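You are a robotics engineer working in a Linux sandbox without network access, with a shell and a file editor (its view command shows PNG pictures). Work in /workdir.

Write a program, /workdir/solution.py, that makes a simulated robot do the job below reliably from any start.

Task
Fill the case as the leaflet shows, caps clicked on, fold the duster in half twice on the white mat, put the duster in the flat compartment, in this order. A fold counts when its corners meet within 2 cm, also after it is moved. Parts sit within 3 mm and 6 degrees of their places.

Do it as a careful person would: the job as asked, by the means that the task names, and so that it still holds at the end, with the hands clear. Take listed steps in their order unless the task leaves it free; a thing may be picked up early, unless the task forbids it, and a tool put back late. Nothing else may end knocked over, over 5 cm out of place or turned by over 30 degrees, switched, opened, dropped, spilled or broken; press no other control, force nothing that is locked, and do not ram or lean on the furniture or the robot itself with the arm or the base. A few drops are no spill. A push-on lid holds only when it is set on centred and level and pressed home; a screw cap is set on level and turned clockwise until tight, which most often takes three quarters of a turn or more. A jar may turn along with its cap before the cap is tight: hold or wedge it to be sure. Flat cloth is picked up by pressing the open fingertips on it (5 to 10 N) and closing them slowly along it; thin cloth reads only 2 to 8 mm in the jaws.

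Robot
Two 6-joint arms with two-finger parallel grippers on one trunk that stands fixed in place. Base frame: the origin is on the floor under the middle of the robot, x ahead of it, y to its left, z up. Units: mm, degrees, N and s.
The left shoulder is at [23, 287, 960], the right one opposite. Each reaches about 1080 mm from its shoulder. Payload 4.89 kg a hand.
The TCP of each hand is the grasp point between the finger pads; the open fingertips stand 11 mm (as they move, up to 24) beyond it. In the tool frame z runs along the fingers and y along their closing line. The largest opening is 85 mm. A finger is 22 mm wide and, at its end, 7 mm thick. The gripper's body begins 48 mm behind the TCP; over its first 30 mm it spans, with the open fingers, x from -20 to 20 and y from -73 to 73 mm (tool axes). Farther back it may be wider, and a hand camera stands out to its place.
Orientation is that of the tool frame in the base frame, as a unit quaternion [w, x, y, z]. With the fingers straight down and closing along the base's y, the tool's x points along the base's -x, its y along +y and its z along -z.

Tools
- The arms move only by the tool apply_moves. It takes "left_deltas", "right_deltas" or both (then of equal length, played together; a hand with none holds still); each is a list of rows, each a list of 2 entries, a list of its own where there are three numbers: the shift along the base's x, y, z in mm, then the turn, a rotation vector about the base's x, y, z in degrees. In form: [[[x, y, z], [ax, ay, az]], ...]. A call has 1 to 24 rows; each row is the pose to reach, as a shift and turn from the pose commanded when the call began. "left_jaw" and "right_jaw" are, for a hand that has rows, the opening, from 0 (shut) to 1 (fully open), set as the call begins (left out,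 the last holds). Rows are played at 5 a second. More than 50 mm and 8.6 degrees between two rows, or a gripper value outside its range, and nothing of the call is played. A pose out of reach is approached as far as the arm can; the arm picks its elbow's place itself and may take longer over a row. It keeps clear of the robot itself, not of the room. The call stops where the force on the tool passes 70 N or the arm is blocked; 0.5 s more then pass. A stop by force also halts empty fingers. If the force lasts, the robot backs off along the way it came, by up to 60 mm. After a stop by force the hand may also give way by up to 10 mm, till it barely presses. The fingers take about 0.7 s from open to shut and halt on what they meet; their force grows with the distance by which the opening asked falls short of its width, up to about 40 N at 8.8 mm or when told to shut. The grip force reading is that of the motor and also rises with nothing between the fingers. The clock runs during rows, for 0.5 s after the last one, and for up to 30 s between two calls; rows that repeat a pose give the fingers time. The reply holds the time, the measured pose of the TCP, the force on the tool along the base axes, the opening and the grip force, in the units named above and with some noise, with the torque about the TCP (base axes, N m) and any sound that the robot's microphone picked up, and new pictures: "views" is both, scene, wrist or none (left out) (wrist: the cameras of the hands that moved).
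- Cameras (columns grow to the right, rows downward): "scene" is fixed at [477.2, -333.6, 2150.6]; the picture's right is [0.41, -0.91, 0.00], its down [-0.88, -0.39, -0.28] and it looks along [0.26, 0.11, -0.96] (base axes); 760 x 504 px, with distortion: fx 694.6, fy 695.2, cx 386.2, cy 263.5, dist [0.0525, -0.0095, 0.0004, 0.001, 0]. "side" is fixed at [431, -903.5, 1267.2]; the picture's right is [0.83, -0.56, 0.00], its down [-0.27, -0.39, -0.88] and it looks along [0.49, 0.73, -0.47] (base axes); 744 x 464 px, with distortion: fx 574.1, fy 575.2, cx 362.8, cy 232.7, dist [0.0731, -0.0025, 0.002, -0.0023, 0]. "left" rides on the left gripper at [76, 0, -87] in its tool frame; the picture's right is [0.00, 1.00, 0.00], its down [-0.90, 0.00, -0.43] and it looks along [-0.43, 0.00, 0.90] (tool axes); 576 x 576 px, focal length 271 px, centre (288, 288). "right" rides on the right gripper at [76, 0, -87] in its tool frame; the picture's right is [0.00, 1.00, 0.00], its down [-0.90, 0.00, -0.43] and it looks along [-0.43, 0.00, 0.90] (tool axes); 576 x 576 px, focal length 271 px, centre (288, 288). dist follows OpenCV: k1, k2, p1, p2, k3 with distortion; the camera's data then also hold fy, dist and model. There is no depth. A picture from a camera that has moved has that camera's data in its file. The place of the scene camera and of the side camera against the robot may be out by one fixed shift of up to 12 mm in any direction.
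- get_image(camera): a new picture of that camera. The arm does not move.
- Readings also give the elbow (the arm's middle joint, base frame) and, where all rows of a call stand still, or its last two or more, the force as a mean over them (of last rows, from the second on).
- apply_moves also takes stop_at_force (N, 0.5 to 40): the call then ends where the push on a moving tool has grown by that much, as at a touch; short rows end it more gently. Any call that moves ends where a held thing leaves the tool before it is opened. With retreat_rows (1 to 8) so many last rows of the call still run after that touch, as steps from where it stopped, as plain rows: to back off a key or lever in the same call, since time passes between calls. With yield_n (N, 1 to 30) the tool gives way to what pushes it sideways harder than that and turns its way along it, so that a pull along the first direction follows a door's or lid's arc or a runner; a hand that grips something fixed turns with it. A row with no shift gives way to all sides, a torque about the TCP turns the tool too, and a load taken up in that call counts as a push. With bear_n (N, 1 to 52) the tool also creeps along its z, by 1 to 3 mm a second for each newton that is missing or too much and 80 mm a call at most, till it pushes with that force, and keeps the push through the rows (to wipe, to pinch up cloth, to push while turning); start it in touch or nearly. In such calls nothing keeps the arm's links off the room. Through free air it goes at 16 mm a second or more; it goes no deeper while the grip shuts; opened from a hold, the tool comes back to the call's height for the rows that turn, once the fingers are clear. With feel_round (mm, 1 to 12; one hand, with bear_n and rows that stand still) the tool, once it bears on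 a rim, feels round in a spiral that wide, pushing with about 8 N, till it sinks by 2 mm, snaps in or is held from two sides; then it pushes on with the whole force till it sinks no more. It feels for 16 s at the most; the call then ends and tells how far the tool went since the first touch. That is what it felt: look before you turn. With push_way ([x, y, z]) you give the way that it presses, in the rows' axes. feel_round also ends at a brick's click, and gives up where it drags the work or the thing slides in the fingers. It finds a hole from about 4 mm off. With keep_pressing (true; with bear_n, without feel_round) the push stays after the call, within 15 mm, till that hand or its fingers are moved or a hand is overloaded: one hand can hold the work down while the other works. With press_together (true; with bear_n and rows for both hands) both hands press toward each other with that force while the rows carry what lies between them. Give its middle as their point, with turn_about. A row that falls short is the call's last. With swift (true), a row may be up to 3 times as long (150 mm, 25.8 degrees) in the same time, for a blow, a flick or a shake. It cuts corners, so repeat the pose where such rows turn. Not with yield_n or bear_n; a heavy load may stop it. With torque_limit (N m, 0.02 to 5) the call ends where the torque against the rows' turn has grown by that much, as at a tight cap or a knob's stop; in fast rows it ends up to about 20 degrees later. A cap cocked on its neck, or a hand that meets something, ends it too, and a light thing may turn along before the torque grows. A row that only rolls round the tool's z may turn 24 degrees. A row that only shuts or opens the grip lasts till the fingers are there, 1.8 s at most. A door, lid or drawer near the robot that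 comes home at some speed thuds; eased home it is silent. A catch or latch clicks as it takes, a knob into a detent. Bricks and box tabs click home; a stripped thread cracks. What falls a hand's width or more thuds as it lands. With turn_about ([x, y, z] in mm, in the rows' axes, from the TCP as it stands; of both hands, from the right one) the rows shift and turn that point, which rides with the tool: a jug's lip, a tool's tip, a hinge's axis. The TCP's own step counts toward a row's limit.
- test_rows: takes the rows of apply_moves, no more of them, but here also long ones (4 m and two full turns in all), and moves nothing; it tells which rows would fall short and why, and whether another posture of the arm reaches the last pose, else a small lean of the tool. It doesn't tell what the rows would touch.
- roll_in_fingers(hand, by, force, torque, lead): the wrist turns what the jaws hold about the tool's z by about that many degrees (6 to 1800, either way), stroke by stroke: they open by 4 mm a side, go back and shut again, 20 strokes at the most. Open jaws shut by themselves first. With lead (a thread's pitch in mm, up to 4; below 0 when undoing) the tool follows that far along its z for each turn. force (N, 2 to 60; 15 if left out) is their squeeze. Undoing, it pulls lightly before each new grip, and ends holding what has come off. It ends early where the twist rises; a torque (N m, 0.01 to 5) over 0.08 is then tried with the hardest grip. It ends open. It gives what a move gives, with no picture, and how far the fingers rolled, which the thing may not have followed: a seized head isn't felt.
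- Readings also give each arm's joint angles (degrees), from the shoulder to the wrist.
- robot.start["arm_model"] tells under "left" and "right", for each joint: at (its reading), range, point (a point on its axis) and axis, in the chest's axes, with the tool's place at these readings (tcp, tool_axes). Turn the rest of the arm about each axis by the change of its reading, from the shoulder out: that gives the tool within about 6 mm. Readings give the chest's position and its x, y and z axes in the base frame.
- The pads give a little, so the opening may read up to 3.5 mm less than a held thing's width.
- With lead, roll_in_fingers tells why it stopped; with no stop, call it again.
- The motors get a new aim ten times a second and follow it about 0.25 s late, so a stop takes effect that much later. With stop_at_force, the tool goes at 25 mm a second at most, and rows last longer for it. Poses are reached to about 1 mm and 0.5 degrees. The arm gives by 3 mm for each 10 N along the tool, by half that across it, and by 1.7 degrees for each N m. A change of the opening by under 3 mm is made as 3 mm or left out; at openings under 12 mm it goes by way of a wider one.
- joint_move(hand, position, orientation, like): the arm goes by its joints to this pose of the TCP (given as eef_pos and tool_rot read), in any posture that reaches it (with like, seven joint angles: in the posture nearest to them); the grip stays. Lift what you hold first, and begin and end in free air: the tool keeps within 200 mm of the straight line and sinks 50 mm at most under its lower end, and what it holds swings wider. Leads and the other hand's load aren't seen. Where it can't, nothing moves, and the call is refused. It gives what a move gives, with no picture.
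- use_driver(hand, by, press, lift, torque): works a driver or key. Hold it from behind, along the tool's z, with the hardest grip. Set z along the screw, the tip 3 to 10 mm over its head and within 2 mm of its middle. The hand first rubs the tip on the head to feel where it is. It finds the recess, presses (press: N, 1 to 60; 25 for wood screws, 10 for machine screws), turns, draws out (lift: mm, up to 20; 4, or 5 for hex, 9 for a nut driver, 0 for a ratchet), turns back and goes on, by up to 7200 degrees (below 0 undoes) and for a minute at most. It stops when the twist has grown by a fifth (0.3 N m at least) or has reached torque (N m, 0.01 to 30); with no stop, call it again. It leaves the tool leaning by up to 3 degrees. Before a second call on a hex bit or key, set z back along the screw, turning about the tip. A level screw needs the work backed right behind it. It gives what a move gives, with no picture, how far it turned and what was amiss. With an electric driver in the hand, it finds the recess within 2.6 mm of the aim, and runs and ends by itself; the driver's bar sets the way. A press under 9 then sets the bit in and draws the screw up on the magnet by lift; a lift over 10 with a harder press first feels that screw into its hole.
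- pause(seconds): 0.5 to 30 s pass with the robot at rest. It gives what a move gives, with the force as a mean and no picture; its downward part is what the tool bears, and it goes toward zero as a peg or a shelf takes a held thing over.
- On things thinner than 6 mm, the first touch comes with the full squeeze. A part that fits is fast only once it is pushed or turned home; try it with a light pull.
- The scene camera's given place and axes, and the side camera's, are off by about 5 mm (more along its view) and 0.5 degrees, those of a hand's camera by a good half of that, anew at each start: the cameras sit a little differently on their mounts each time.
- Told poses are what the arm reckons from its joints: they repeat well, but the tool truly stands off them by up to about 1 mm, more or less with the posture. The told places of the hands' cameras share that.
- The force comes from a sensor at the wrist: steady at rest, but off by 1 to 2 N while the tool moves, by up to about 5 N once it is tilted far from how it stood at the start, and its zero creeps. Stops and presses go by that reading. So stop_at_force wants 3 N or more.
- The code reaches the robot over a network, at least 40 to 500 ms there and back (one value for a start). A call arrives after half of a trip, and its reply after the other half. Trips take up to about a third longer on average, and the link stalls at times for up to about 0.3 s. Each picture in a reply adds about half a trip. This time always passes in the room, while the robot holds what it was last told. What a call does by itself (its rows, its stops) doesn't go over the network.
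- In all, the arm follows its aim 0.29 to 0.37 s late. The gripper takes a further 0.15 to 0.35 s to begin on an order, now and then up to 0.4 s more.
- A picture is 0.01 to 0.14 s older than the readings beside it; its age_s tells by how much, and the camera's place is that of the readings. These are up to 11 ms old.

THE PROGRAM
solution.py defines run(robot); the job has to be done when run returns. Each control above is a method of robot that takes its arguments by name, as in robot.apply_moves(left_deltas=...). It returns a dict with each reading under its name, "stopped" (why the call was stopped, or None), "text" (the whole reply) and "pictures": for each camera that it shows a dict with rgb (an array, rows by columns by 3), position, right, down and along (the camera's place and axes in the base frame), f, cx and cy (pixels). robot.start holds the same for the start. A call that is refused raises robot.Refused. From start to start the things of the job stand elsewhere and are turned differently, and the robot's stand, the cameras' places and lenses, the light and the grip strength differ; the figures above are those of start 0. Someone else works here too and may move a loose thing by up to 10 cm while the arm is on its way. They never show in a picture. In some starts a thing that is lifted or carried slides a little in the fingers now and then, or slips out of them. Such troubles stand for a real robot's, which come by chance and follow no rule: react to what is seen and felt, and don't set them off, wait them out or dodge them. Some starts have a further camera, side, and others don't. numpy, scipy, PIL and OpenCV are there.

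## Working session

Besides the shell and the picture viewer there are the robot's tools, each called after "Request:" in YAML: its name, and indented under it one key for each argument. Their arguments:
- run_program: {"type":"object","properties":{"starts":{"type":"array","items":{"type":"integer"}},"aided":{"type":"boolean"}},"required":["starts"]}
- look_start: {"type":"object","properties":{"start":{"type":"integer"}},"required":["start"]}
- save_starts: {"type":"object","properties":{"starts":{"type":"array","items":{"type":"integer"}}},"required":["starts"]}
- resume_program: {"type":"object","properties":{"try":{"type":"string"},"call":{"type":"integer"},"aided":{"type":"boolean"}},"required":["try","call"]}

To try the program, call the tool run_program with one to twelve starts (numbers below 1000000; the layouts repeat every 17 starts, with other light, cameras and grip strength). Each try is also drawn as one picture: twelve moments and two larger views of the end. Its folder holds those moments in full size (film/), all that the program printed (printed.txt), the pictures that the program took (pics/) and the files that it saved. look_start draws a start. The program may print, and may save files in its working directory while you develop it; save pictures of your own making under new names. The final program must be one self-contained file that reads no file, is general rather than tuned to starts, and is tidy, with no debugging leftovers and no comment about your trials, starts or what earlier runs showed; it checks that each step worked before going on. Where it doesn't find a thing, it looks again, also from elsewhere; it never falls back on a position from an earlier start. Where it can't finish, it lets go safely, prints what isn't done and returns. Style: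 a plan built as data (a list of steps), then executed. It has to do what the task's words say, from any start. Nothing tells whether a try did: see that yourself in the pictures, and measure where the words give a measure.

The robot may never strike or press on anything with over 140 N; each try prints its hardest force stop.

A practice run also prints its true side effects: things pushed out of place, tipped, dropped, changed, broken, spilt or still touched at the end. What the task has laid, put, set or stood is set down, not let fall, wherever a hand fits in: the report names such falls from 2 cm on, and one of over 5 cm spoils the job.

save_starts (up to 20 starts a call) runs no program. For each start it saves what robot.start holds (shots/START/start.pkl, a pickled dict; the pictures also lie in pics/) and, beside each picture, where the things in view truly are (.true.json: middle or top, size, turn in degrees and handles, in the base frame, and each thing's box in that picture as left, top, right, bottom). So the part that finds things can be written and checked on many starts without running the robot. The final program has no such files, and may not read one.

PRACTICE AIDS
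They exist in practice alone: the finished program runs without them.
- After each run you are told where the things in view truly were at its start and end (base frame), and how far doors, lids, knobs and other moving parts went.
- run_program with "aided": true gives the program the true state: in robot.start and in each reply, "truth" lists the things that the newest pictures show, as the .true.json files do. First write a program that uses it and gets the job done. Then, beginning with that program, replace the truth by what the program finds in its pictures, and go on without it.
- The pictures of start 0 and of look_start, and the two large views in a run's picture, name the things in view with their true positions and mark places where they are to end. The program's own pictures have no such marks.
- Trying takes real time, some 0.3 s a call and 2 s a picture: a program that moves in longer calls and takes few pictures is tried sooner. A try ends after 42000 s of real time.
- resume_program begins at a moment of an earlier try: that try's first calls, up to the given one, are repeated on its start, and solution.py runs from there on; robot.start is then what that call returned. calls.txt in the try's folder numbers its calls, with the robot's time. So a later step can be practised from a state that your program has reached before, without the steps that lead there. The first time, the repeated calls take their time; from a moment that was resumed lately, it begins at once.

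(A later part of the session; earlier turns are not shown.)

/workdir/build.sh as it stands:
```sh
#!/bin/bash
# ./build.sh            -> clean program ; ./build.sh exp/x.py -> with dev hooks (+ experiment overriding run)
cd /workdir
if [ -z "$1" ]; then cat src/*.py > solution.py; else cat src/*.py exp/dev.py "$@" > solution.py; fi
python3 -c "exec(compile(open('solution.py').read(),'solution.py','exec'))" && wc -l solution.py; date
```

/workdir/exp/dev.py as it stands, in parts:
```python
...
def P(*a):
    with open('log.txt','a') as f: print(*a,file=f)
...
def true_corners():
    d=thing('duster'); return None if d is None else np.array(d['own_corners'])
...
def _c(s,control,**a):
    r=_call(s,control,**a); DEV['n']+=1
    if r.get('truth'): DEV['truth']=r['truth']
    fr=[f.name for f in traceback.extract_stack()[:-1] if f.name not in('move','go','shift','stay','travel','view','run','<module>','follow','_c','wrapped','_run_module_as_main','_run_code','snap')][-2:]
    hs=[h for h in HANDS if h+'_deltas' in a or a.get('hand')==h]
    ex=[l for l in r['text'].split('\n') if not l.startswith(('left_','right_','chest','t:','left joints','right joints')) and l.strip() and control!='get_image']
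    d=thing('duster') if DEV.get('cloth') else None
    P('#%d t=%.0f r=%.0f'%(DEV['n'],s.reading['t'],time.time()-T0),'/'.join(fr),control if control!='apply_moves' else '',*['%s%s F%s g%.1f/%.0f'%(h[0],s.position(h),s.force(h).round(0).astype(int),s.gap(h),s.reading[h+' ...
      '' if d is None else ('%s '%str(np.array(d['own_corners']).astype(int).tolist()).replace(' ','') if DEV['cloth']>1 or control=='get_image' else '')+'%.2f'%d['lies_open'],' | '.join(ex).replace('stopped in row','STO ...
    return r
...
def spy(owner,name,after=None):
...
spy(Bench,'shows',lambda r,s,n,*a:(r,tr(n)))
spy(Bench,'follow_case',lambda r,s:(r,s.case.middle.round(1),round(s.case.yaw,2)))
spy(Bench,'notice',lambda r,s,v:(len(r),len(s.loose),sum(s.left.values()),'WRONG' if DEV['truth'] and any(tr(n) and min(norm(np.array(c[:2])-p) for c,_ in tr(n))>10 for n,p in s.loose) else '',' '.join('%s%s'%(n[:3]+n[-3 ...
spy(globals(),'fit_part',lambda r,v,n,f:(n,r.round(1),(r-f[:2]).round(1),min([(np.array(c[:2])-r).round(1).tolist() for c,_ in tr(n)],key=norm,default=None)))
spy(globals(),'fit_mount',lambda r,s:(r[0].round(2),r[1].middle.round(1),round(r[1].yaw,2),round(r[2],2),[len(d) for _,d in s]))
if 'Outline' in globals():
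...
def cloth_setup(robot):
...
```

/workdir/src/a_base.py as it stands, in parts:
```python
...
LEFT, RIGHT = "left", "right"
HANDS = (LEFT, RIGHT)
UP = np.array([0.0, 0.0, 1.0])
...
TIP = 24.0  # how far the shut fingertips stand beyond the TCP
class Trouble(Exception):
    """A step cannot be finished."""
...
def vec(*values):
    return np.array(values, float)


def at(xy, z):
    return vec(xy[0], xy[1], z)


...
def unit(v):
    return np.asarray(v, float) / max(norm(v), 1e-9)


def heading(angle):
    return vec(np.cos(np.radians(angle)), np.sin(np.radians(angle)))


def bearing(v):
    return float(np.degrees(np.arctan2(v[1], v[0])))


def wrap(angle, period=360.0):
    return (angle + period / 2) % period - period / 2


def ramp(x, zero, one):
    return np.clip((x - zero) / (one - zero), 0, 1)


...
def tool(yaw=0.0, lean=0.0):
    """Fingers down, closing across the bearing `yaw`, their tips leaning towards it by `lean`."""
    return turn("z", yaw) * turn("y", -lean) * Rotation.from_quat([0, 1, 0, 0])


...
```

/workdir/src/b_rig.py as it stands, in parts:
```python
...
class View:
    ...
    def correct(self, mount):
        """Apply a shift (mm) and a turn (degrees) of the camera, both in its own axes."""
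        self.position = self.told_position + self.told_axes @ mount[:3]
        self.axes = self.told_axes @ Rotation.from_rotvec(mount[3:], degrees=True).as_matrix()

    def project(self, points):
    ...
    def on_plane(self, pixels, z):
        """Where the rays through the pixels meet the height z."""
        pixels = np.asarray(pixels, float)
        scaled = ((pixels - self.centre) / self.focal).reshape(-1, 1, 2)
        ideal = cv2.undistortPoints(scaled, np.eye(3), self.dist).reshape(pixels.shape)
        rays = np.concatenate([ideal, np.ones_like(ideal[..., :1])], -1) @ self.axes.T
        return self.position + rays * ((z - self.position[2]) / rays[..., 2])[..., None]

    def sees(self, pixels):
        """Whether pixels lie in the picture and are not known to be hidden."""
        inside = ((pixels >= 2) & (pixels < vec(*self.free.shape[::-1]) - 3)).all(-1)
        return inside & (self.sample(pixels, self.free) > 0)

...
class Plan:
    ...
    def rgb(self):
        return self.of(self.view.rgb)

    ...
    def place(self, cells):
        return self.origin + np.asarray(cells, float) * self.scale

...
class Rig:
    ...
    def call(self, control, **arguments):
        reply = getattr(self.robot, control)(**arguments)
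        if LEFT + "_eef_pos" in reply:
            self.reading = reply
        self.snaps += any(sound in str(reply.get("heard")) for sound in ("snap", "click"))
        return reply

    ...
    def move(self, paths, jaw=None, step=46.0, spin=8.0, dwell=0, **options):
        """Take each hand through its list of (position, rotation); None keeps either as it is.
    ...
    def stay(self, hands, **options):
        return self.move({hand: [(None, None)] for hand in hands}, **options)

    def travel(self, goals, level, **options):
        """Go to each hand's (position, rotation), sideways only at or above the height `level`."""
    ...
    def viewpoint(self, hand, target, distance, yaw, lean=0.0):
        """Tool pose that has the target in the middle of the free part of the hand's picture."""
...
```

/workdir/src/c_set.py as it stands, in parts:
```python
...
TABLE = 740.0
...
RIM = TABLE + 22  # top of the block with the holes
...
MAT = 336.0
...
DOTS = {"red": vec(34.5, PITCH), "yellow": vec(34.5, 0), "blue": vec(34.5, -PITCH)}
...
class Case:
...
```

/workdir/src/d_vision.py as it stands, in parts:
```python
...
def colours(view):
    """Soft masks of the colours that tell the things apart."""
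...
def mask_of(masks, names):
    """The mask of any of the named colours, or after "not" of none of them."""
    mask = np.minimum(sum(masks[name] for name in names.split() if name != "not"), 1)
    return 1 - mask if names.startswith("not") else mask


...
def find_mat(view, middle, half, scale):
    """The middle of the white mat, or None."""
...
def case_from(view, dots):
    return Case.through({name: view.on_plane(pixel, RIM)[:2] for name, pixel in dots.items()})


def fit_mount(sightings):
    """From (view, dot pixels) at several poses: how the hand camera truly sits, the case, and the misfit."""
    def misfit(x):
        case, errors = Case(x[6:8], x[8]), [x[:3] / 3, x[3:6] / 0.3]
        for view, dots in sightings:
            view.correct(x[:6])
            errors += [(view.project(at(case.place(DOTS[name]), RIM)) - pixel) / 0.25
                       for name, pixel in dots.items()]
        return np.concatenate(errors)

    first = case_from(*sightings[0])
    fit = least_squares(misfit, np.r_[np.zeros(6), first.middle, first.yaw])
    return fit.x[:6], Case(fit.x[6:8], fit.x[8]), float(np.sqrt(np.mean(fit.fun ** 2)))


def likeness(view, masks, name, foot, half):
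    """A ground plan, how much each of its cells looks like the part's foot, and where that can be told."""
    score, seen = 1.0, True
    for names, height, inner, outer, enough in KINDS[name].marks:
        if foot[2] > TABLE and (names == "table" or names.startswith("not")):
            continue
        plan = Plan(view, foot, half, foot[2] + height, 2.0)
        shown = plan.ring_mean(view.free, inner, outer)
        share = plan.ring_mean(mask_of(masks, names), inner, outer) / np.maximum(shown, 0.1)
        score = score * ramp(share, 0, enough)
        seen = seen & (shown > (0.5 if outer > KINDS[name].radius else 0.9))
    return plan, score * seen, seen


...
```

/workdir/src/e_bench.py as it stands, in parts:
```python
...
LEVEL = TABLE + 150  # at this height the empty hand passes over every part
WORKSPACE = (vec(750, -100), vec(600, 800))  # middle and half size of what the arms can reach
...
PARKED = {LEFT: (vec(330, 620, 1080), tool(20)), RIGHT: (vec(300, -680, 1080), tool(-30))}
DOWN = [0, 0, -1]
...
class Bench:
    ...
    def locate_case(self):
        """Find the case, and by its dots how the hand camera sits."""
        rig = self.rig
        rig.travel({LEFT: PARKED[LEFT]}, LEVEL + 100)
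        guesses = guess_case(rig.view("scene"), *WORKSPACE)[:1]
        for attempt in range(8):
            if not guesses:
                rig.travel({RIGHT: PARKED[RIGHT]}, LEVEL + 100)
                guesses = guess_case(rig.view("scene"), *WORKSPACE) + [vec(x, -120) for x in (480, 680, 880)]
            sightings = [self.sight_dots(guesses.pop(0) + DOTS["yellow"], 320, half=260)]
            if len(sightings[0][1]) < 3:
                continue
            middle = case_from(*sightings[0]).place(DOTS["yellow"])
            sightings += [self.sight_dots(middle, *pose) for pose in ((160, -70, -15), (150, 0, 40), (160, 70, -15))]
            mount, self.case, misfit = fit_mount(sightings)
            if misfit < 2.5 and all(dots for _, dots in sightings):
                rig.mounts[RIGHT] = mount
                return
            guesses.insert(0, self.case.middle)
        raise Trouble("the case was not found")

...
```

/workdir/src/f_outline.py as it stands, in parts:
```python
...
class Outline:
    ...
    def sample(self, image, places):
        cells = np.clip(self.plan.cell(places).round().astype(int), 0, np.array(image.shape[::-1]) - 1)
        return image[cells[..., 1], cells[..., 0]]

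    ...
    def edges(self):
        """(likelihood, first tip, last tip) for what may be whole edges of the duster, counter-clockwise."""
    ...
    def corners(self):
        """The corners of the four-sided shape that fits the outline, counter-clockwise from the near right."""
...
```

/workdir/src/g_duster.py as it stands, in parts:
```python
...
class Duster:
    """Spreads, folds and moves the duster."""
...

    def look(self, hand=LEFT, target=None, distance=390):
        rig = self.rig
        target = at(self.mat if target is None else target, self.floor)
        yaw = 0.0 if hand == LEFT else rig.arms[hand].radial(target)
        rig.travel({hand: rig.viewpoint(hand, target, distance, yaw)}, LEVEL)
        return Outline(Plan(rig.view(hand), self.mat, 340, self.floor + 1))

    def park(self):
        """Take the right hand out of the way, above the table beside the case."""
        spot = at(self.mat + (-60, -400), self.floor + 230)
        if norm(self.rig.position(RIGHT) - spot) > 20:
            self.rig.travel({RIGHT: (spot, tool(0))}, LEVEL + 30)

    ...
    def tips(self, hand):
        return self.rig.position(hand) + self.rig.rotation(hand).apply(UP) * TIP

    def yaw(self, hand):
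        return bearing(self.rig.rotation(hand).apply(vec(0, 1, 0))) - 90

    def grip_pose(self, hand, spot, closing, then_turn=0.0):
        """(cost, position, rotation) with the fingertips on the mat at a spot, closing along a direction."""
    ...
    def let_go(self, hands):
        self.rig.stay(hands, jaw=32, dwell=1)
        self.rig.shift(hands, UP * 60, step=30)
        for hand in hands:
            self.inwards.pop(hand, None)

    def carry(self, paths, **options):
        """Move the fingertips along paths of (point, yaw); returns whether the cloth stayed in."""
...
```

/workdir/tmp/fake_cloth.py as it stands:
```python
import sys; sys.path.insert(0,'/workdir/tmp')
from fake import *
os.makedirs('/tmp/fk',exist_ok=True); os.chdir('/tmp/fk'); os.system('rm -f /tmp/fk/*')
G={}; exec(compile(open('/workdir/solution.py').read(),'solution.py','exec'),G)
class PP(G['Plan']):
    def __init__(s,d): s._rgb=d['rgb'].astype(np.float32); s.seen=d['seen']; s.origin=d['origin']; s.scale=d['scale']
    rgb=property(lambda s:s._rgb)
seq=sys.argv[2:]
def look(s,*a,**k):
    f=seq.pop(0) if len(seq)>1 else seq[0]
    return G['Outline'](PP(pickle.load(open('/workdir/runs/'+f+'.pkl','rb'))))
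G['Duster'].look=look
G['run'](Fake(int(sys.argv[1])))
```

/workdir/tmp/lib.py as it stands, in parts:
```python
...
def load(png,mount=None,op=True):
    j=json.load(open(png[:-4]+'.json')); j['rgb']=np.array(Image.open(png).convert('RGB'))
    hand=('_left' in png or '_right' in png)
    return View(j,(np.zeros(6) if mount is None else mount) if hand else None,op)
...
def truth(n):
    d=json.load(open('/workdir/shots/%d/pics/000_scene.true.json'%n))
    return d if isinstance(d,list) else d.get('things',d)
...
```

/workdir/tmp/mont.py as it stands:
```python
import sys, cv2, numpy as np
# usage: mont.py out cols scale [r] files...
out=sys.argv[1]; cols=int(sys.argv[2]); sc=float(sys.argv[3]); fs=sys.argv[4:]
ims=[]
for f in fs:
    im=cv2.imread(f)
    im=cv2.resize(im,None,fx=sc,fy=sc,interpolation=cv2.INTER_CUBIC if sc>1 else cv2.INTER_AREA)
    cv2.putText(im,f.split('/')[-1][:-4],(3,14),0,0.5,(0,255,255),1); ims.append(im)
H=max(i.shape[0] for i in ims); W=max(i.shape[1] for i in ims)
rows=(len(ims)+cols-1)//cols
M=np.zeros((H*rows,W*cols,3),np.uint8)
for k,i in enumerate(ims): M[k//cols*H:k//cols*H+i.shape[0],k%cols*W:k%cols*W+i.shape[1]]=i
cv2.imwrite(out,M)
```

View /workdir/runs/012_start7/film.png

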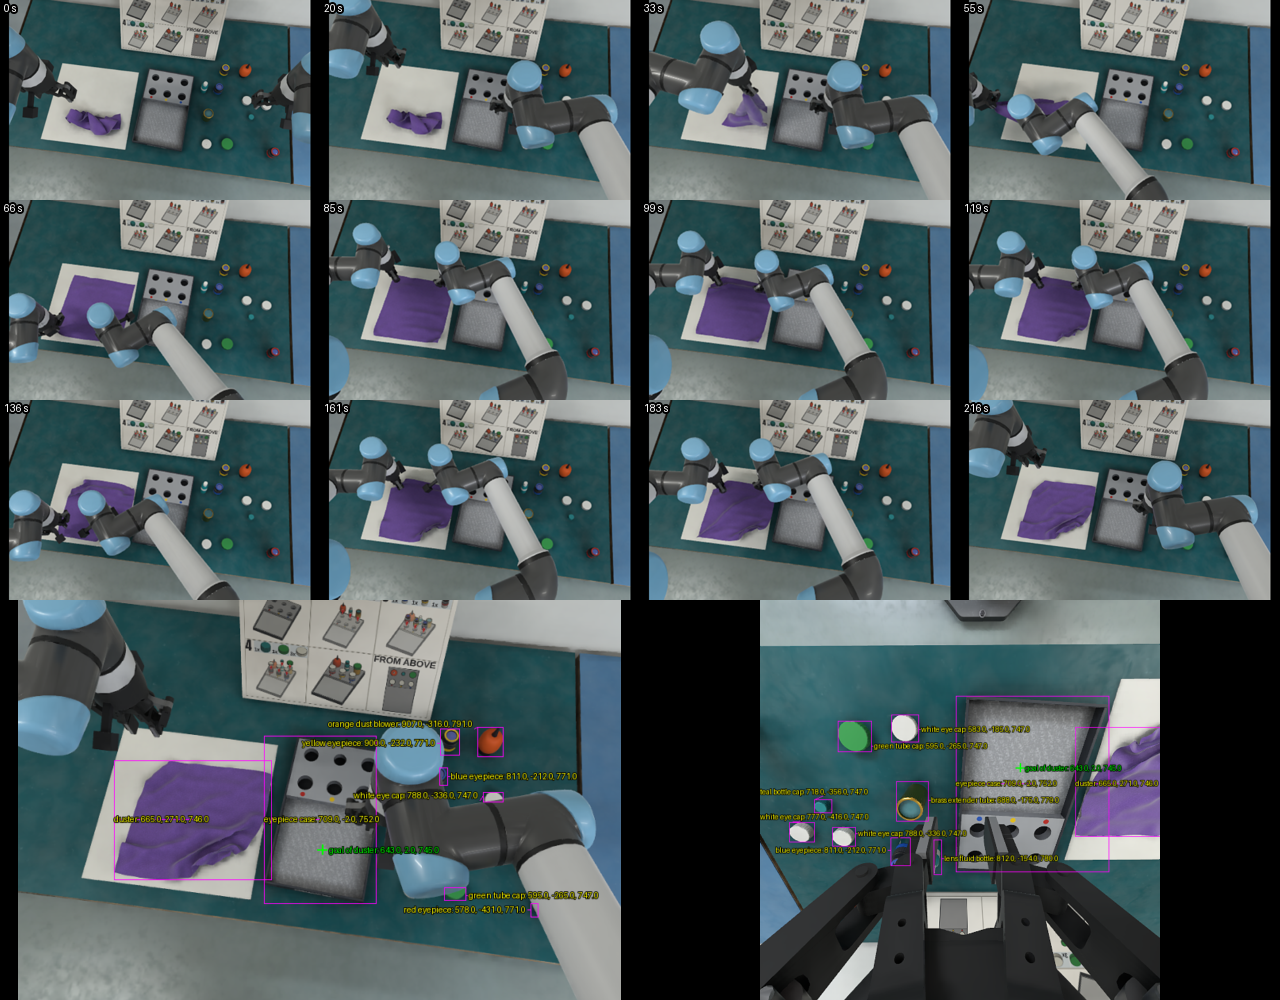

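```bash
cd /workdir
python3 - <<'EOF'
p='/workdir/src/d_vision.py'; s=open(p).read()
a=s.index('def fit_mount'); b=s.index('def likeness')
s=s[:a]+'''def mat_edges(view, middle):
    """(outward bearing, pixel) for points on the edges of the mat that lies about the given place."""
    masks, found = colours(view), []
    images = (masks["white"], mask_of(masks, "table teal"), view.rgb[..., 0].astype(np.float32))
    depths = np.arange(-45, 45, 0.5)
    for angle, along in itertools.product((0, 90, 180, 270), range(-135, 136, 15)):
        places = middle + (MAT / 2 + depths[:, None]) * heading(angle) + along * heading(angle + 90)
        pixels = view.project(np.column_stack([places, np.full(len(places), TABLE + 2)]))
        white, table, red = (view.sample(pixels, image) * view.sees(pixels) for image in images)
        step = [white[i - 18:i - 6].mean() * table[i + 6:i + 18].mean() for i in range(18, len(depths) - 18)]
        if max(step) > 0.6:
            i = 18 + int(np.mean(np.flatnonzero(step > 0.9 * max(step))))
            share = ramp(red[i - 12:i + 12], red[i + 12:i + 18].mean(), red[i - 18:i - 12].mean())
            found.append((angle, pixels[int(round(i - 12.5 + share.sum()))]))
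    return found


def fit_mount(sightings, errors, first):
    """How a hand camera truly sits, a thing's measures and the misfit, from (view, marks) at several poses."""
    def misfit(x):
        for view, _ in sightings:
            view.correct(x[:6])
        return np.concatenate([x[:3] / 3, x[3:6] / 0.3] + [errors(*sighting, x[6:]) for sighting in sightings])

    fit = least_squares(misfit, np.r_[np.zeros(6), first], loss="soft_l1", f_scale=2)
    return fit.x[:6], fit.x[6:], float(np.sqrt(np.mean(fit.fun ** 2)))


def dot_errors(view, dots, pose):
    case = Case(pose[:2], pose[2])
    return np.ravel([view.project(at(case.place(DOTS[name]), RIM)) - pixel for name, pixel in dots.items()]) / 0.25


def mat_errors(view, edges, shape):
    angles, pixels = (np.array(column, float) for column in zip(*edges))
    places = view.on_plane(pixels, TABLE + 2)[:, :2] - shape[:2]
    return (places * heading(angles + shape[2]).T).sum(1) - shape[3] / 2


'''+s[b:]
open(p,'w').write(s)
p='/workdir/src/e_bench.py'; s=open(p).read()
s=s.replace('''            middle = case_from(*sightings[0]).place(DOTS["yellow"])
''','''            rough = case_from(*sightings[0])
            middle = rough.place(DOTS["yellow"])
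''')
s=s.replace('''            mount, self.case, misfit = fit_mount(sightings)
''','''            mount, pose, misfit = fit_mount(sightings, dot_errors, [*rough.middle, rough.yaw])
            self.case = Case(pose[:2], pose[2])
''')
open(p,'w').write(s)
p='/workdir/exp/dev.py'; s=open(p).read()
s=s.replace("lambda r,s:(r[0].round(2),r[1].middle.round(1),round(r[1].yaw,2),round(r[2],2),[len(d) for _,d in s]))","lambda r,s,*a:(r[0].round(2),r[1].round(1),round(r[2],2),[len(d) for _,d in s]))")
s=s.replace("spy(Bench,'follow_case',lambda r,s:(r,s.case","spy(Bench,'follow_case',lambda r,s:(s.case")
s=s.replace("split('#')[0].replace('the force on the tool changed by as much as was asked','force')[:200])","split('#')[0].replace('the force on the tool changed by as much as was asked','force')[:500])")
open(p,'w').write(s)
p='/workdir/src/g_duster.py'; s=open(p).read()
s=s.replace('''    def look(self, hand=LEFT,''','''    def sight_mat(self, middle, distance, yaw):
        self.rig.travel({LEFT: self.rig.viewpoint(LEFT, at(middle, self.floor), distance, yaw)}, LEVEL + 30, dwell=1)
        view = self.rig.view(LEFT)
        return view, mat_edges(view, middle)

    def locate_mat(self):
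        """Find the mat, and by its edges how the left hand's camera sits."""
        rig = self.rig
        rig.travel({RIGHT: PARKED[RIGHT]}, LEVEL + 30)
        beside = self.bench.case.middle + (0, 300)
        guesses = [find_mat(rig.view("scene"), *WORKSPACE, 6), beside, beside + (0, 150), beside - (120, 0)]
        for guess in (guess for guess in guesses if guess is not None):
            middle = find_mat(self.sight_mat(guess, 480, 0)[0], guess, 380, 3)
            if middle is None:
                continue
            sightings = [self.sight_mat(middle, *pose) for pose in ((400, -65), (330, 65), (390, 0))]
            if all(len(edges) > 15 for _, edges in sightings):
                mount, shape, misfit = fit_mount(sightings, mat_errors, [*middle, 0, MAT])
                if misfit < 2.5:
                    rig.mounts[LEFT], self.mat = mount, shape[:2]
                    return
        raise Trouble("the mat was not found")

    def look(self, hand=LEFT,''')
open(p,'w').write(s)
EOF
cat > tmp/t23.py <<'EOF'
from lib import *
for f in sorted(glob.glob('runs/011_start7/pics/*_left.png'))[1:]+sorted(glob.glob('runs/011_start2/pics/*_left.png'))[1:2]:
    v=load(f); m=find_mat(v,vec(700,280),380,3); e=mat_edges(v,m); 
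    er=mat_errors(v,e,np.r_[m,0,336]); A=np.array([a for a,_ in e])
    print(f,m,len(e),[(er[A==a].mean().round(1),er[A==a].std().round(1)) for a in (0,90,180,270) if (A==a).any()], fit_mount([(v,e)],mat_errors,[*m,0,336]))
EOF
cd tmp; python3 t23.py | sed 's/np.float64//g'
```

```text
runs/011_start7/pics/003_left.png [689. 296.] 76 [((-1.4), (0.8)), ((-0.2), (0.7)), ((0.9), (0.5)), ((-0.5), (0.5))] (array([ 0.00017829, -0.02704983,  0.05695156,  0.0988627 ,  0.120838  ,
        0.05631474]), array([6.86992404e+02, 2.97207407e+02, 4.25947062e-01, 3.35256598e+02]), 0.19270367225624202)
runs/011_start7/pics/015_left.png [689. 296.] 76 [((-1.3), (0.9)), ((-0.1), (0.8)), ((0.9), (0.5)), ((-0.7), (0.6))] (array([ 0.00036216, -0.03137286,  0.06487588,  0.13709758,  0.18102011,
        0.08388494]), array([6.86762062e+02, 2.97875371e+02, 4.76432989e-01, 3.35154360e+02]), 0.21492957892662667)
runs/011_start7/pics/047_left.png [689. 296.] 76 [((-2.0), (0.8)), ((-0.4), (0.7)), ((1.3), (0.5)), ((-0.4), (0.5))] (array([-0.00019123, -0.03177953,  0.06709931,  0.13134803,  0.1127624 ,
        0.05295416]), array([6.86274207e+02, 2.96978235e+02, 4.09795032e-01, 3.35078416e+02]), 0.20962092749733435)
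runs/011_start2/pics/003_left.png [740. 251.] 76 [((3.4), (0.2)), ((1.3), (0.2)), ((3.9), (0.5)), ((5.5), (0.5))] (array([ 1.49719454e-04, -4.11968900e-02,  8.67439021e-02,  1.92267534e-01,
        1.66316998e-01,  7.64126762e-02]), array([ 7.38167692e+02,  2.50366195e+02, -2.12740394e-01,  3.42812314e+02]), 0.246510388202801)
```

```bash
cd /workdir/tmp && python3 -c "
from lib import *
for n in range(17):
    T={t['name']:t for t in truth(n)}
    print(n,{k:v for k,v in T['white mat'].items() if k not in('name','box','top','yaw')},T['eyepiece case']['size'],T['flat compartment'].get('size'))
"
```

```text
0 {'size': [336.0, 336.0]} [198.0, 324.0, 24.0] [188.0, 182.0]
1 {'size': [336.0, 336.0]} [198.0, 324.0, 24.0] [188.0, 182.0]
2 {'size': [336.0, 336.0]} [198.0, 324.0, 24.0] [188.0, 182.0]
3 {'size': [336.0, 336.0]} [198.0, 324.0, 24.0] [188.0, 182.0]
4 {'size': [336.0, 336.0]} [198.0, 324.0, 24.0] [188.0, 182.0]
5 {'size': [336.0, 336.0]} [198.0, 324.0, 24.0] [188.0, 182.0]
6 {'size': [336.0, 336.0]} [198.0, 324.0, 24.0] [188.0, 182.0]
7 {'size': [336.0, 336.0]} [198.0, 324.0, 24.0] [188.0, 182.0]
8 {'size': [336.0, 336.0]} [198.0, 324.0, 24.0] [188.0, 182.0]
9 {'size': [336.0, 336.0]} [198.0, 324.0, 24.0] [188.0, 182.0]
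10 {'size': [336.0, 336.0]} [198.0, 324.0, 24.0] [188.0, 182.0]
11 {'size': [336.0, 336.0]} [198.0, 324.0, 24.0] [188.0, 182.0]
12 {'size': [336.0, 336.0]} [198.0, 324.0, 24.0] [188.0, 182.0]
13 {'size': [336.0, 336.0]} [198.0, 324.0, 24.0] [188.0, 182.0]
14 {'size': [336.0, 336.0]} [198.0, 324.0, 24.0] [188.0, 182.0]
15 {'size': [336.0, 336.0]} [198.0, 324.0, 24.0] [188.0, 182.0]
16 {'size': [336.0, 336.0]} [198.0, 324.0, 24.0] [188.0, 182.0]
```

```bash
cd /workdir && python3 - <<'EOF'
p='/workdir/src/d_vision.py'; s=open(p).read()
s=s.replace('''def mat_errors(view, edges, shape):''','''def mat_errors(view, edges, pose):''').replace('''[:, :2] - shape[:2]
    return (places * heading(angles + shape[2]).T).sum(1) - shape[3] / 2''','''[:, :2] - pose[:2]
    return (places * heading(angles + pose[2]).T).sum(1) - MAT / 2''')
open(p,'w').write(s)
p='/workdir/src/g_duster.py'; s=open(p).read()
s=s.replace("mount, shape, misfit = fit_mount(sightings, mat_errors, [*middle, 0, MAT])","mount, pose, misfit = fit_mount(sightings, mat_errors, [*middle, 0])").replace("mount, shape[:2]","mount, pose[:2]")
open(p,'w').write(s)
EOF
cat > exp/x_fold.py <<'EOF'
def variant():
    try:
        q=open('/workdir/exp/queue').read().split(); open('/workdir/exp/queue','w').write(' '.join(q[1:])); return q[0]
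    except Exception as e: P('QUEUE',e); return '0'
def corners_now():
    C=true_corners()[:,:2]; m=C.mean(0); o=sorted(range(4),key=lambda i:bearing(C[i]-m))
    return C[o],o   # NR, FR, FL, NL
def xpinch(d,grips,g,force,floor=0,roll=0):
    rig=d.rig
    poses={h:d.grip_pose(h,*gr)[1:] for h,gr in grips.items()}
    poses={h:(p,Rotation.from_rotvec(at(heading(bearing(grips[h][1])-90),0)*roll,degrees=True)*r) for h,(p,r) in poses.items()}
    rig.travel({h:(p+UP*35,r) for h,(p,r) in poses.items()},850,jaw=g)
    rig.move({h:[(p+UP*(0.5+floor),r)] for h,(p,r) in poses.items()},step=22)
    rig.stay(grips,bear_n=force,push_way=DOWN,dwell=2); rig.stay(grips,bear_n=force,push_way=DOWN,dwell=1,jaw=0)
def xfold(d,anchors,inwards,a,n,top,short,low=8):
    """anchors: material points at the jaw exits; fold line through a with normal n (direction of travel)"""
    paths={}
    for h,q in anchors.items():
        p0=d.tips(h)[:2]; p1=q+2*((a-q)@n)*n-n*short
        dy=wrap(-2*(bearing(inwards[h])-bearing(n))); y0=d.yaw(h)
        paths[h]=[(at(p0+(p1-p0)*f,d.floor+low*f+z*top),y0+dy*f) for f,z in ((0.03,0.2),(0.2,0.75),(0.45,1),(0.7,0.8),(0.9,0.35),(1,0))]
    d.carry(paths,step=30)
def snapshot(d,tag):
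    for c in ('side',):
        try: d.rig.call('get_image',camera=c)
        except Exception: pass
def dist(i,j): C=true_corners(); return (C[i]-C[j]).round().astype(int).tolist()
def run(robot):
    V=variant(); P('VARIANT',V)
    rig,b,d=cloth_setup(robot); b.tops={}; DEV['cloth']=2
    C,o=corners_now()
    n=unit(C[0]+C[3]-C[1]-C[2]); grips={}; anchors={}; inw={}
    g,D={'0':(44,38),'1':(44,38),'2':(44,50)}[V[0]]
    for h,k,other in ((LEFT,2,1),(RIGHT,1,2)):
        along=unit(C[other]-C[k])
        if V[0]=='1': inw[h]=unit(n+along); anchors[h]=C[k]+inw[h]*D
        else: inw[h]=n; anchors[h]=C[k]+along*15+n*D
        grips[h]=(anchors[h]-inw[h]*g/2,inw[h])
    xpinch(d,grips,g,8)
    C2=true_corners()[o,:2]
    shift=(C2[[0,3]].mean(0)-C[[0,3]].mean(0)); P('dragged',shift)
    xfold(d,{h:q+shift for h,q in anchors.items()},inw,C.mean(0)+shift,n,85,0)
    snapshot(d,'held')
    d.let_go(HANDS)
    P('FOLD1',dist(o[2],o[3]),dist(o[1],o[0]))
    d.park(); ol=d.look(); Q=ol.corners(); P(Q.round())
    # second fold, left end onto right end
    n=unit(Q[0]+Q[1]-Q[2]-Q[3]); g,D=50,42
    q=Q[3]+(Q[2]-Q[3])*{'a':0.45,'b':0.25}[V[1]]+n*D
    B=true_corners()[[o[0],o[1]],:2].mean(0)
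    xpinch(d,{LEFT:(q-n*g/2,n)},g,8,1,3)
    shift=true_corners()[[o[0],o[1]],:2].mean(0)-B; P('dragged',shift)
    xfold(d,{LEFT:q+shift},{LEFT:n},Q.mean(0)+shift,n,85,0,12)
    snapshot(d,'held')
    d.let_go([LEFT])
    P('FOLD2',dist(o[2],o[3]),dist(o[1],o[0]),dist(o[2],o[1]),dist(o[3],o[0]))
    ol=d.look(); P(ol.corners().round())
EOF
echo "0a 1b 2a" > exp/queue; ./build.sh exp/x_fold.py; python3 tmp/fake_cloth.py 7 011_start7/o035; cut -c1-150 /tmp/fk/log.txt | head -12; echo "0a 1b 2a" > exp/queue
```

```text
1450 solution.py
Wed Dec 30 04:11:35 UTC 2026
VARIANT 0a
#1 t=4 r=0 xpinch  l[618.7 296.9 801. ] F[0 0 0] g44.0/0 r[650.1 203.4 801. ] F[0 0 0] g44.0/0 [[596,371,743],[623,298,742],[664,176,743],[575,270,742
#2 t=5 r=0 xpinch  l[618.7 296.9 766.5] F[0 0 0] g44.0/0 r[650.1 203.4 766.5] F[0 0 0] g44.0/0 [[596,371,743],[623,298,742],[664,176,743],[575,270,742
#3 t=6 r=0 xpinch  l[618.7 296.9 766.5] F[0 0 0] g44.0/0 r[650.1 203.4 766.5] F[0 0 0] g44.0/0 [[596,371,743],[623,298,742],[664,176,743],[575,270,742
#4 t=8 r=0 xpinch  l[618.7 296.9 766.5] F[0 0 0] g1.6/0 r[650.1 203.4 766.5] F[0 0 0] g1.6/0 [[596,371,743],[623,298,742],[664,176,743],[575,270,742]]
dragged [0. 0.]
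#5 t=11 r=0 xfold/carry  l[645.5 258.2 774. ] F[0 0 0] g1.6/0 r[568.8 320.4 774. ] F[0 0 0] g1.6/0 [[596,371,743],[623,298,742],[664,176,743],[575,270
#6 t=11 r=0 snapshot get_image [[596,371,743],[623,298,742],[664,176,743],[575,270,742]] 0.20 
#7 t=12 r=0 let_go  l[645.5 258.2 774. ] F[0 0 0] g32.0/0 r[568.8 320.4 774. ] F[0 0 0] g32.0/0 [[596,371,743],[623,298,742],[664,176,743],[575,270,74
#8 t=13 r=0 let_go  l[645.5 258.2 834. ] F[0 0 0] g32.0/0 r[568.8 320.4 834. ] F[0 0 0] g32.0/0 [[596,371,743],[623,298,742],[664,176,743],[575,270,74
FOLD1 [27, -73, -1] [89, -94, 1]
#9 t=16 r=0 park  r[ 630. -100.  972.] F[0 0 0] g32.0/0 [[596,371,743],[623,298,742],[664,176,743],[575,270,742]] 0.20 
```

Request:
resume_program:
  try: "runs/011_start7"
  call: 35
  aided: true

```text
start 7: the program ran to its end; ended at 117 s after 21 calls; force stops 0; side effects: none; picture: runs/013_start7/film.png
truly, at the start (base frame, mm): eyepiece case middle [709.0, -2.0, 752.0], turned -93.0 degrees; red eyepiece middle [578.0, -431.0, 771.0], turned -46.0 degrees; yellow eyepiece middle [900.0, -232.0, 771.0], turned -87.0 degrees; blue eyepiece middle [811.0, -212.0, 771.0], turned 148.0 degrees; brass extender tube middle [688.0, -175.0, 779.0], turned 11.0 degrees; lens fluid bottle middle [812.0, -154.0, 780.0], turned -113.0 degrees; orange dust blower middle [907.0, -316.0, 791.0], turned 166.0 degrees; white eye cap middle [583.0, -185.0, 747.0], turned 90.0 degrees; white eye cap middle [777.0, -416.0, 747.0], turned -135.0 degrees; white eye cap middle [788.0, -336.0, 747.0], turned -101.0 degrees; green tube cap middle [595.0, -265.0, 747.0], turned 113.0 degrees; teal bottle cap middle [718.0, -356.0, 747.0], turned -63.0 degrees; duster middle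 [613.0, 290.0, 762.0], its own corners [[596.0, 371.0, 743.0], [623.0, 298.0, 742.0], [664.0, 176.0, 743.0], [575.0, 270.0, 742.0]], 20% lying open; white mat top [690.0, 300.0, 742.0], turned -90.0 degrees; flat compartment top [643.0, 2.0, 745.0], turned -93.0 degrees
truly, at the end (base frame, mm): eyepiece case middle [709.0, -2.0, 752.0], turned -93.0 degrees; red eyepiece middle [578.0, -431.0, 771.0], turned -46.0 degrees; yellow eyepiece middle [900.0, -232.0, 771.0], turned -87.0 degrees; blue eyepiece middle [811.0, -212.0, 771.0], turned 148.0 degrees; brass extender tube middle [688.0, -175.0, 779.0], turned 11.0 degrees; lens fluid bottle middle [812.0, -154.0, 780.0], turned -113.0 degrees; orange dust blower middle [907.0, -316.0, 791.0], turned 166.0 degrees; white eye cap middle [583.0, -185.0, 747.0], turned 90.0 degrees; white eye cap middle [777.0, -416.0, 747.0], turned -135.0 degrees; white eye cap middle [788.0, -336.0, 747.0], turned -101.0 degrees; green tube cap middle [595.0, -265.0, 747.0], turned 113.0 degrees; teal bottle cap middle [718.0, -356.0, 747.0], turned -63.0 degrees; duster middle [602.0, 229.0, 748.0], its own corners [[547.0, 179.0, 758.0], [533.0, 168.0, 743.0], [521.0, 201.0, 756.0], [572.0, 182.0, 767.0]], 27% lying open; white mat top [690.0, 300.0, 742.0], turned -90.0 degrees; flat compartment top [643.0, 2.0, 745.0], turned -93.0 degrees
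```

```bash
cd /workdir; cat exp/queue; echo; cut -c1-250 runs/013_start7/log.txt; ls runs/013_start7/pics | grep png | tr '\n' ' '; python3 tmp/mont.py tmp/m.png 3 0.8 runs/013_start7/o*.png runs/013_start7/pics/*_side.png
```

```text
1b 2a
VARIANT 0a
#1 t=83 r=10 xpinch  l[794.8 390.1 801. ] F[0 0 0] g44.9/0 r[784.2 156.1 802.7] F[0 0 0] g43.9/0 [[799,135,744],[543,164,743],[541,423,743],[811,403,743]] 0.95 
#2 t=84 r=14 xpinch  l[794.3 388.9 766.6] F[0 0 0] g44.9/0 r[784.5 156.1 768.1] F[0 0 0] g43.9/0 [[799,135,744],[543,164,743],[541,423,743],[811,403,743]] 0.95 
#3 t=85 r=22 xpinch  l[794.8 389.  764.1] F[-1  0  9] g45.1/2 r[784.3 155.6 766. ] F[0 0 8] g44.4/1 [[799,135,744],[543,164,743],[541,423,743],[811,403,743]] 0.95 
#4 t=88 r=46 xpinch  l[794.5 389.2 766.4] F[-2  0  8] g1.9/37 r[783.3 156.4 767.8] F[-4  0  8] g1.9/38 [[782,138,743],[544,163,743],[554,424,743],[796,404,744]] 0.92 
dragged [7. 0.]
#5 t=90 r=77 xfold/carry  l[603.6 408.1 769.4] F[0 0 0] g1.9/37 r[570.9 171.6 770.4] F[1 0 2] g1.9/38 [[570,150,748],[544,163,743],[554,424,743],[605,423,747]] 0.50 
#6 t=90 r=81 snapshot get_image [[570,150,748],[544,163,743],[554,424,743],[605,423,747]] 0.51 
#7 t=92 r=96 let_go  l[603.8 408.1 769.6] F[0 0 0] g31.9/0 r[571.  171.6 769.1] F[0 0 0] g31.9/0 [[568,156,759],[534,168,743],[554,424,743],[597,425,756]] 0.51 
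#8 t=94 r=102 let_go  l[603.5 408.2 829.1] F[0 0 0] g31.9/0 r[571.1 171.4 828.9] F[0 0 0] g31.9/0 [[557,157,758],[533,168,743],[554,424,743],[597,425,756]] 0.51 
FOLD1 [43, 1, 13] [24, -11, 15]
#9 t=97 r=108 park  r[ 630.1 -100.3  972.9] F[0 0 1] g31.9/0 [[557,157,758],[533,168,743],[554,424,743],[597,425,756]] 0.51 
#10 t=100 r=115 look  l[ 725.3  300.2 1042.9] F[0 0 0] g31.9/0 [[557,157,758],[533,168,743],[554,424,743],[597,425,756]] 0.51 
#11 t=100 r=116 look get_image [[557,157,758],[533,168,743],[554,424,743],[597,425,756]] 0.51 
OUTLINE o011 cover 0.502 whole True tips [695, 413]:0.52 [551, 419]*2:0.56 [539, 163]*1:0.00 edges []
[[534. 156.]
 [662. 137.]
 [696. 410.]
 [555. 422.]]
#12 t=103 r=121 xpinch  l[616.8 399.7 801.3] F[0 0 1] g49.9/0 [[557,157,758],[533,168,743],[554,424,743],[597,425,756]] 0.51 
#13 t=104 r=125 xpinch  l[616.7 399.6 767.4] F[0 0 1] g49.9/0 [[557,157,758],[533,168,743],[554,424,743],[597,425,756]] 0.51 
#14 t=106 r=131 xpinch  l[616.9 400.6 762.9] F[-2  2 10] g50.9/2 [[556,157,758],[533,168,743],[554,424,743],[599,426,760]] 0.52 
#15 t=108 r=155 xpinch  l[617.2 398.1 766.6] F[-3 -4 13] g8.4/38 [[543,180,762],[533,168,743],[557,422,743],[607,413,752]] 0.47 
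dragged [-7.  11.5]
#16 t=111 r=180 xfold/carry  l[587.8 202.  774.5] F[0 0 1] g7.9/38 [[546,179,760],[533,168,743],[534,231,758],[577,216,762]] 0.27 
#17 t=111 r=184 snapshot get_image [[546,179,760],[533,168,743],[534,231,758],[577,216,762]] 0.27 
#18 t=113 r=200 let_go  l[587.8 202.3 774.6] F[0 0 0] g31.9/0 [[547,179,758],[533,168,743],[521,201,756],[572,183,767]] 0.27 
#19 t=114 r=207 let_go  l[587.4 202.2 834.7] F[0 0 0] g31.9/0 [[547,179,758],[533,168,743],[521,201,756],[572,182,767]] 0.27 
FOLD2 [51, -19, 11] [14, 11, 15] [25, 3, 9] [-12, 33, 13]
#20 t=117 r=210 look  l[ 726.3  299.7 1042.5] F[0 0 0] g31.9/0 [[547,179,758],[533,168,743],[521,201,756],[572,182,767]] 0.27 
#21 t=117 r=212 look get_image [[547,179,758],[533,168,743],[521,201,756],[572,182,767]] 0.27 
OUTLINE o021 cover 0.258 whole True tips [540, 300]:0.16 [518, 195]*2:0.04 edges []
[[520. 157.]
 [652. 142.]
 [681. 276.]
 [541. 301.]]
049_left.png 057_side.png 063_left.png 071_side.png 075_left.png 
```

View /workdir/tmp/m.png

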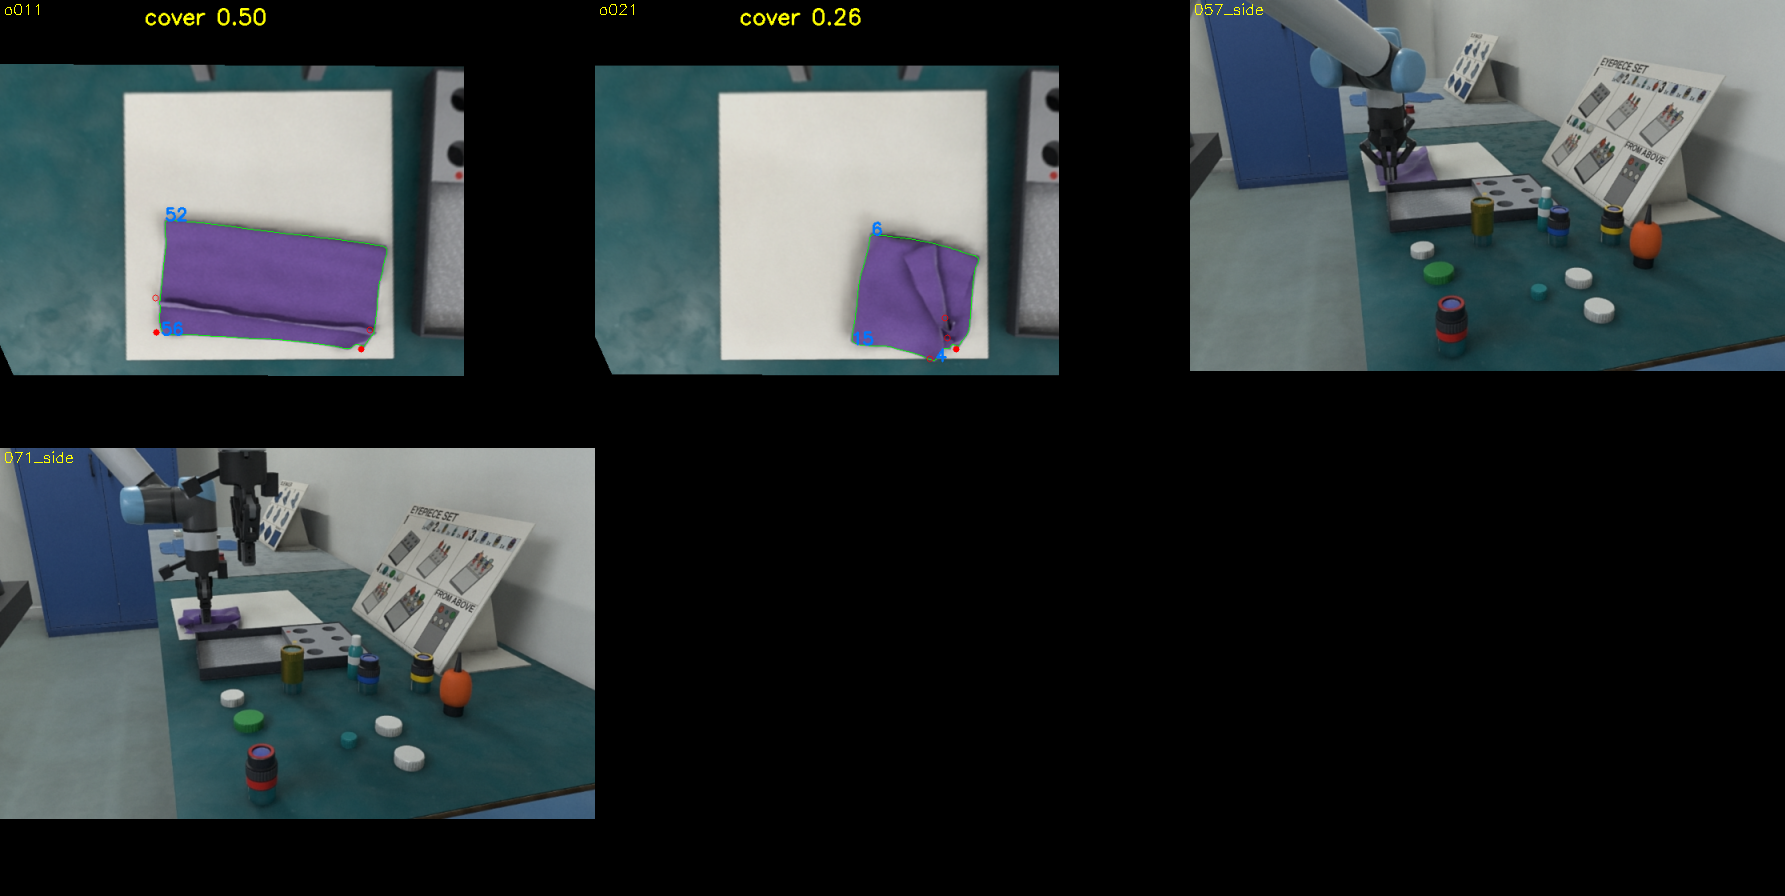

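```bash
cd /workdir
python3 - <<'EOF'
p='/workdir/exp/x_fold.py'; s=open(p).read()
s=s[s.index('def corners_now'):s.index('def xfold')]
s='''def variant():
    q=open('/workdir/exp/queue').read().strip().split('\\n'); open('/workdir/exp/queue','w').write('\\n'.join(q[1:])); P('VARIANT',q[0]); return eval('dict(%s)'%q[0])
'''+s+'''def xfold(d,anchors,inwards,a,n,top,short,low,sweep,sweep_z,tilt=0):
    rig=d.rig; paths={}; outs={}
    for h,q in anchors.items():
        p0=d.tips(h)[:2]; out=outs[h]=-(inwards[h]-2*(inwards[h]@n)*n); p1=q+2*((a-q)@n)*n-out*short
        dy=wrap(-2*(bearing(inwards[h])-bearing(n))); y0=d.yaw(h); paths[h]=[]
        for f,z in ((0.03,0.2),(0.2,0.75),(0.45,1),(0.7,0.8),(0.9,0.35),(1,0)):
            r=Rotation.from_rotvec(at(heading(bearing(out)+90),0)*tilt*f,degrees=True)*tool(y0+dy*f)
            paths[h].append((at(p0+(p1-p0)*f,d.floor+low*f+z*top)-r.apply(UP)*TIP,r))
    rig.move(paths,step=30)
    rig.stay(anchors,jaw=24,dwell=1)
    if sweep:
        rig.move({h:[(at(paths[h][-1][0][:2]+outs[h]*s,paths[h][-1][0][2]-low+z),None) for s,z in ((2,sweep_z),(sweep,sweep_z))] for h in anchors},step=12)
    rig.shift(anchors,UP*60,step=30)
def dist(i,j): C=true_corners(); return (C[i]-C[j]).round().astype(int).tolist()
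def run(robot):
    V=variant(); G=V.get
    rig,b,d=cloth_setup(robot); b.tops={}; DEV['cloth']=2
    C,o=corners_now()
    n=unit(C[0]+C[3]-C[1]-C[2]); grips={}; anchors={}; inw={}
    g,D=G('g',44),G('D',30)
    for h,k,other in ((LEFT,2,1),(RIGHT,1,2)):
        along=unit(C[other]-C[k])
        if G('diag'): inw[h]=unit(n+along); anchors[h]=C[k]+inw[h]*D
        else: inw[h]=n; anchors[h]=C[k]+along*12+n*D
        grips[h]=(anchors[h]-inw[h]*g/2,inw[h])
    if G('diag'):
        for h in HANDS: xpinch(d,{h:grips[h]},g,8)
    else: xpinch(d,grips,g,8)
    C2=true_corners()[o,:2]; P('dragged',(C2-C).tolist())
    anchors={h:q+C2[k]-C[k] for (h,q),k in zip(anchors.items(),(3,0))}
    xfold(d,anchors,inw,C.mean(0)+(C2[[0,3]]-C[[0,3]]).mean(0),n,85,G('short',0),8,G('sweep',50),G('sz',3),G('tilt',0))
    P('FOLD1',dist(o[2],o[3]),dist(o[1],o[0]))
    d.park(); ol=d.look(); Q=ol.corners(); P(Q.round().tolist())
    n=unit(Q[0]+Q[1]-Q[2]-Q[3]); g,D=G('g2',46),G('D2',32)
    q=Q[3]+(Q[2]-Q[3])*G('at',0.45)+n*D
    B=true_corners()[[o[0],o[1]],:2].mean(0)
    xpinch(d,{LEFT:(q-n*g/2,n)},g,8,1,G('roll',3))
    shift=true_corners()[[o[0],o[1]],:2].mean(0)-B; P('dragged',shift)
    xfold(d,{LEFT:q+shift},{LEFT:n},Q.mean(0)+shift,n,85,G('short2',0),12,G('sweep2',50),G('sz2',6),G('tilt2',0))
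    P('FOLD2',dist(o[2],o[3]),dist(o[1],o[0]),dist(o[2],o[1]),dist(o[3],o[0]))
    ol=d.look(); P(ol.corners().round().tolist())
'''
open(p,'w').write(s)
EOF
echo "diag=1" > exp/queue; ./build.sh exp/x_fold.py; python3 tmp/fake_cloth.py 7 011_start7/o035; grep -c . /tmp/fk/log.txt
cat > exp/queue <<'EOF'
diag=1,D=30
diag=0,D=24,D2=24,at=0.3
diag=0,D=24,tilt=35,sweep=0,tilt2=35,sweep2=0
EOF
```

```text
1446 solution.py
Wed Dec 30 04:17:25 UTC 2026
32
```

Request:
resume_program:
  try: "runs/011_start7"
  call: 35
  aided: true

```text
start 7: the program ran to its end; ended at 127 s after 25 calls; force stops 0; side effects: none; picture: runs/014_start7/film.png
truly, at the start (base frame, mm): eyepiece case middle [709.0, -2.0, 752.0], turned -93.0 degrees; red eyepiece middle [578.0, -431.0, 771.0], turned -46.0 degrees; yellow eyepiece middle [900.0, -232.0, 771.0], turned -87.0 degrees; blue eyepiece middle [811.0, -212.0, 771.0], turned 148.0 degrees; brass extender tube middle [688.0, -175.0, 779.0], turned 11.0 degrees; lens fluid bottle middle [812.0, -154.0, 780.0], turned -113.0 degrees; orange dust blower middle [907.0, -316.0, 791.0], turned 166.0 degrees; white eye cap middle [583.0, -185.0, 747.0], turned 90.0 degrees; white eye cap middle [777.0, -416.0, 747.0], turned -135.0 degrees; white eye cap middle [788.0, -336.0, 747.0], turned -101.0 degrees; green tube cap middle [595.0, -265.0, 747.0], turned 113.0 degrees; teal bottle cap middle [718.0, -356.0, 747.0], turned -63.0 degrees; duster middle [613.0, 290.0, 762.0], its own corners [[596.0, 371.0, 743.0], [623.0, 298.0, 742.0], [664.0, 176.0, 743.0], [575.0, 270.0, 742.0]], 20% lying open; white mat top [690.0, 300.0, 742.0], turned -90.0 degrees; flat compartment top [643.0, 2.0, 745.0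], turned -93.0 degrees
truly, at the end (base frame, mm): eyepiece case middle [710.0, -20.0, 752.0], turned -90.0 degrees; red eyepiece middle [578.0, -431.0, 771.0], turned -46.0 degrees; yellow eyepiece middle [900.0, -232.0, 771.0], turned -87.0 degrees; blue eyepiece middle [811.0, -212.0, 771.0], turned 148.0 degrees; brass extender tube middle [688.0, -175.0, 779.0], turned 11.0 degrees; lens fluid bottle middle [812.0, -154.0, 780.0], turned -113.0 degrees; orange dust blower middle [907.0, -316.0, 791.0], turned 166.0 degrees; white eye cap middle [583.0, -185.0, 747.0], turned 90.0 degrees; white eye cap middle [777.0, -416.0, 747.0], turned -135.0 degrees; white eye cap middle [788.0, -336.0, 747.0], turned -101.0 degrees; green tube cap middle [595.0, -265.0, 747.0], turned 113.0 degrees; teal bottle cap middle [718.0, -356.0, 747.0], turned -63.0 degrees; duster middle [632.0, 183.0, 748.0], its own corners [[760.0, 108.0, 746.0], [506.0, 125.0, 742.0], [522.0, 132.0, 745.0], [661.0, 252.0, 743.0]], 47% lying open; white mat top [690.0, 300.0, 742.0], turned -90.0 degrees; flat compartment top [644.0, -20.0, 745.0], turned -90.0 degrees
```

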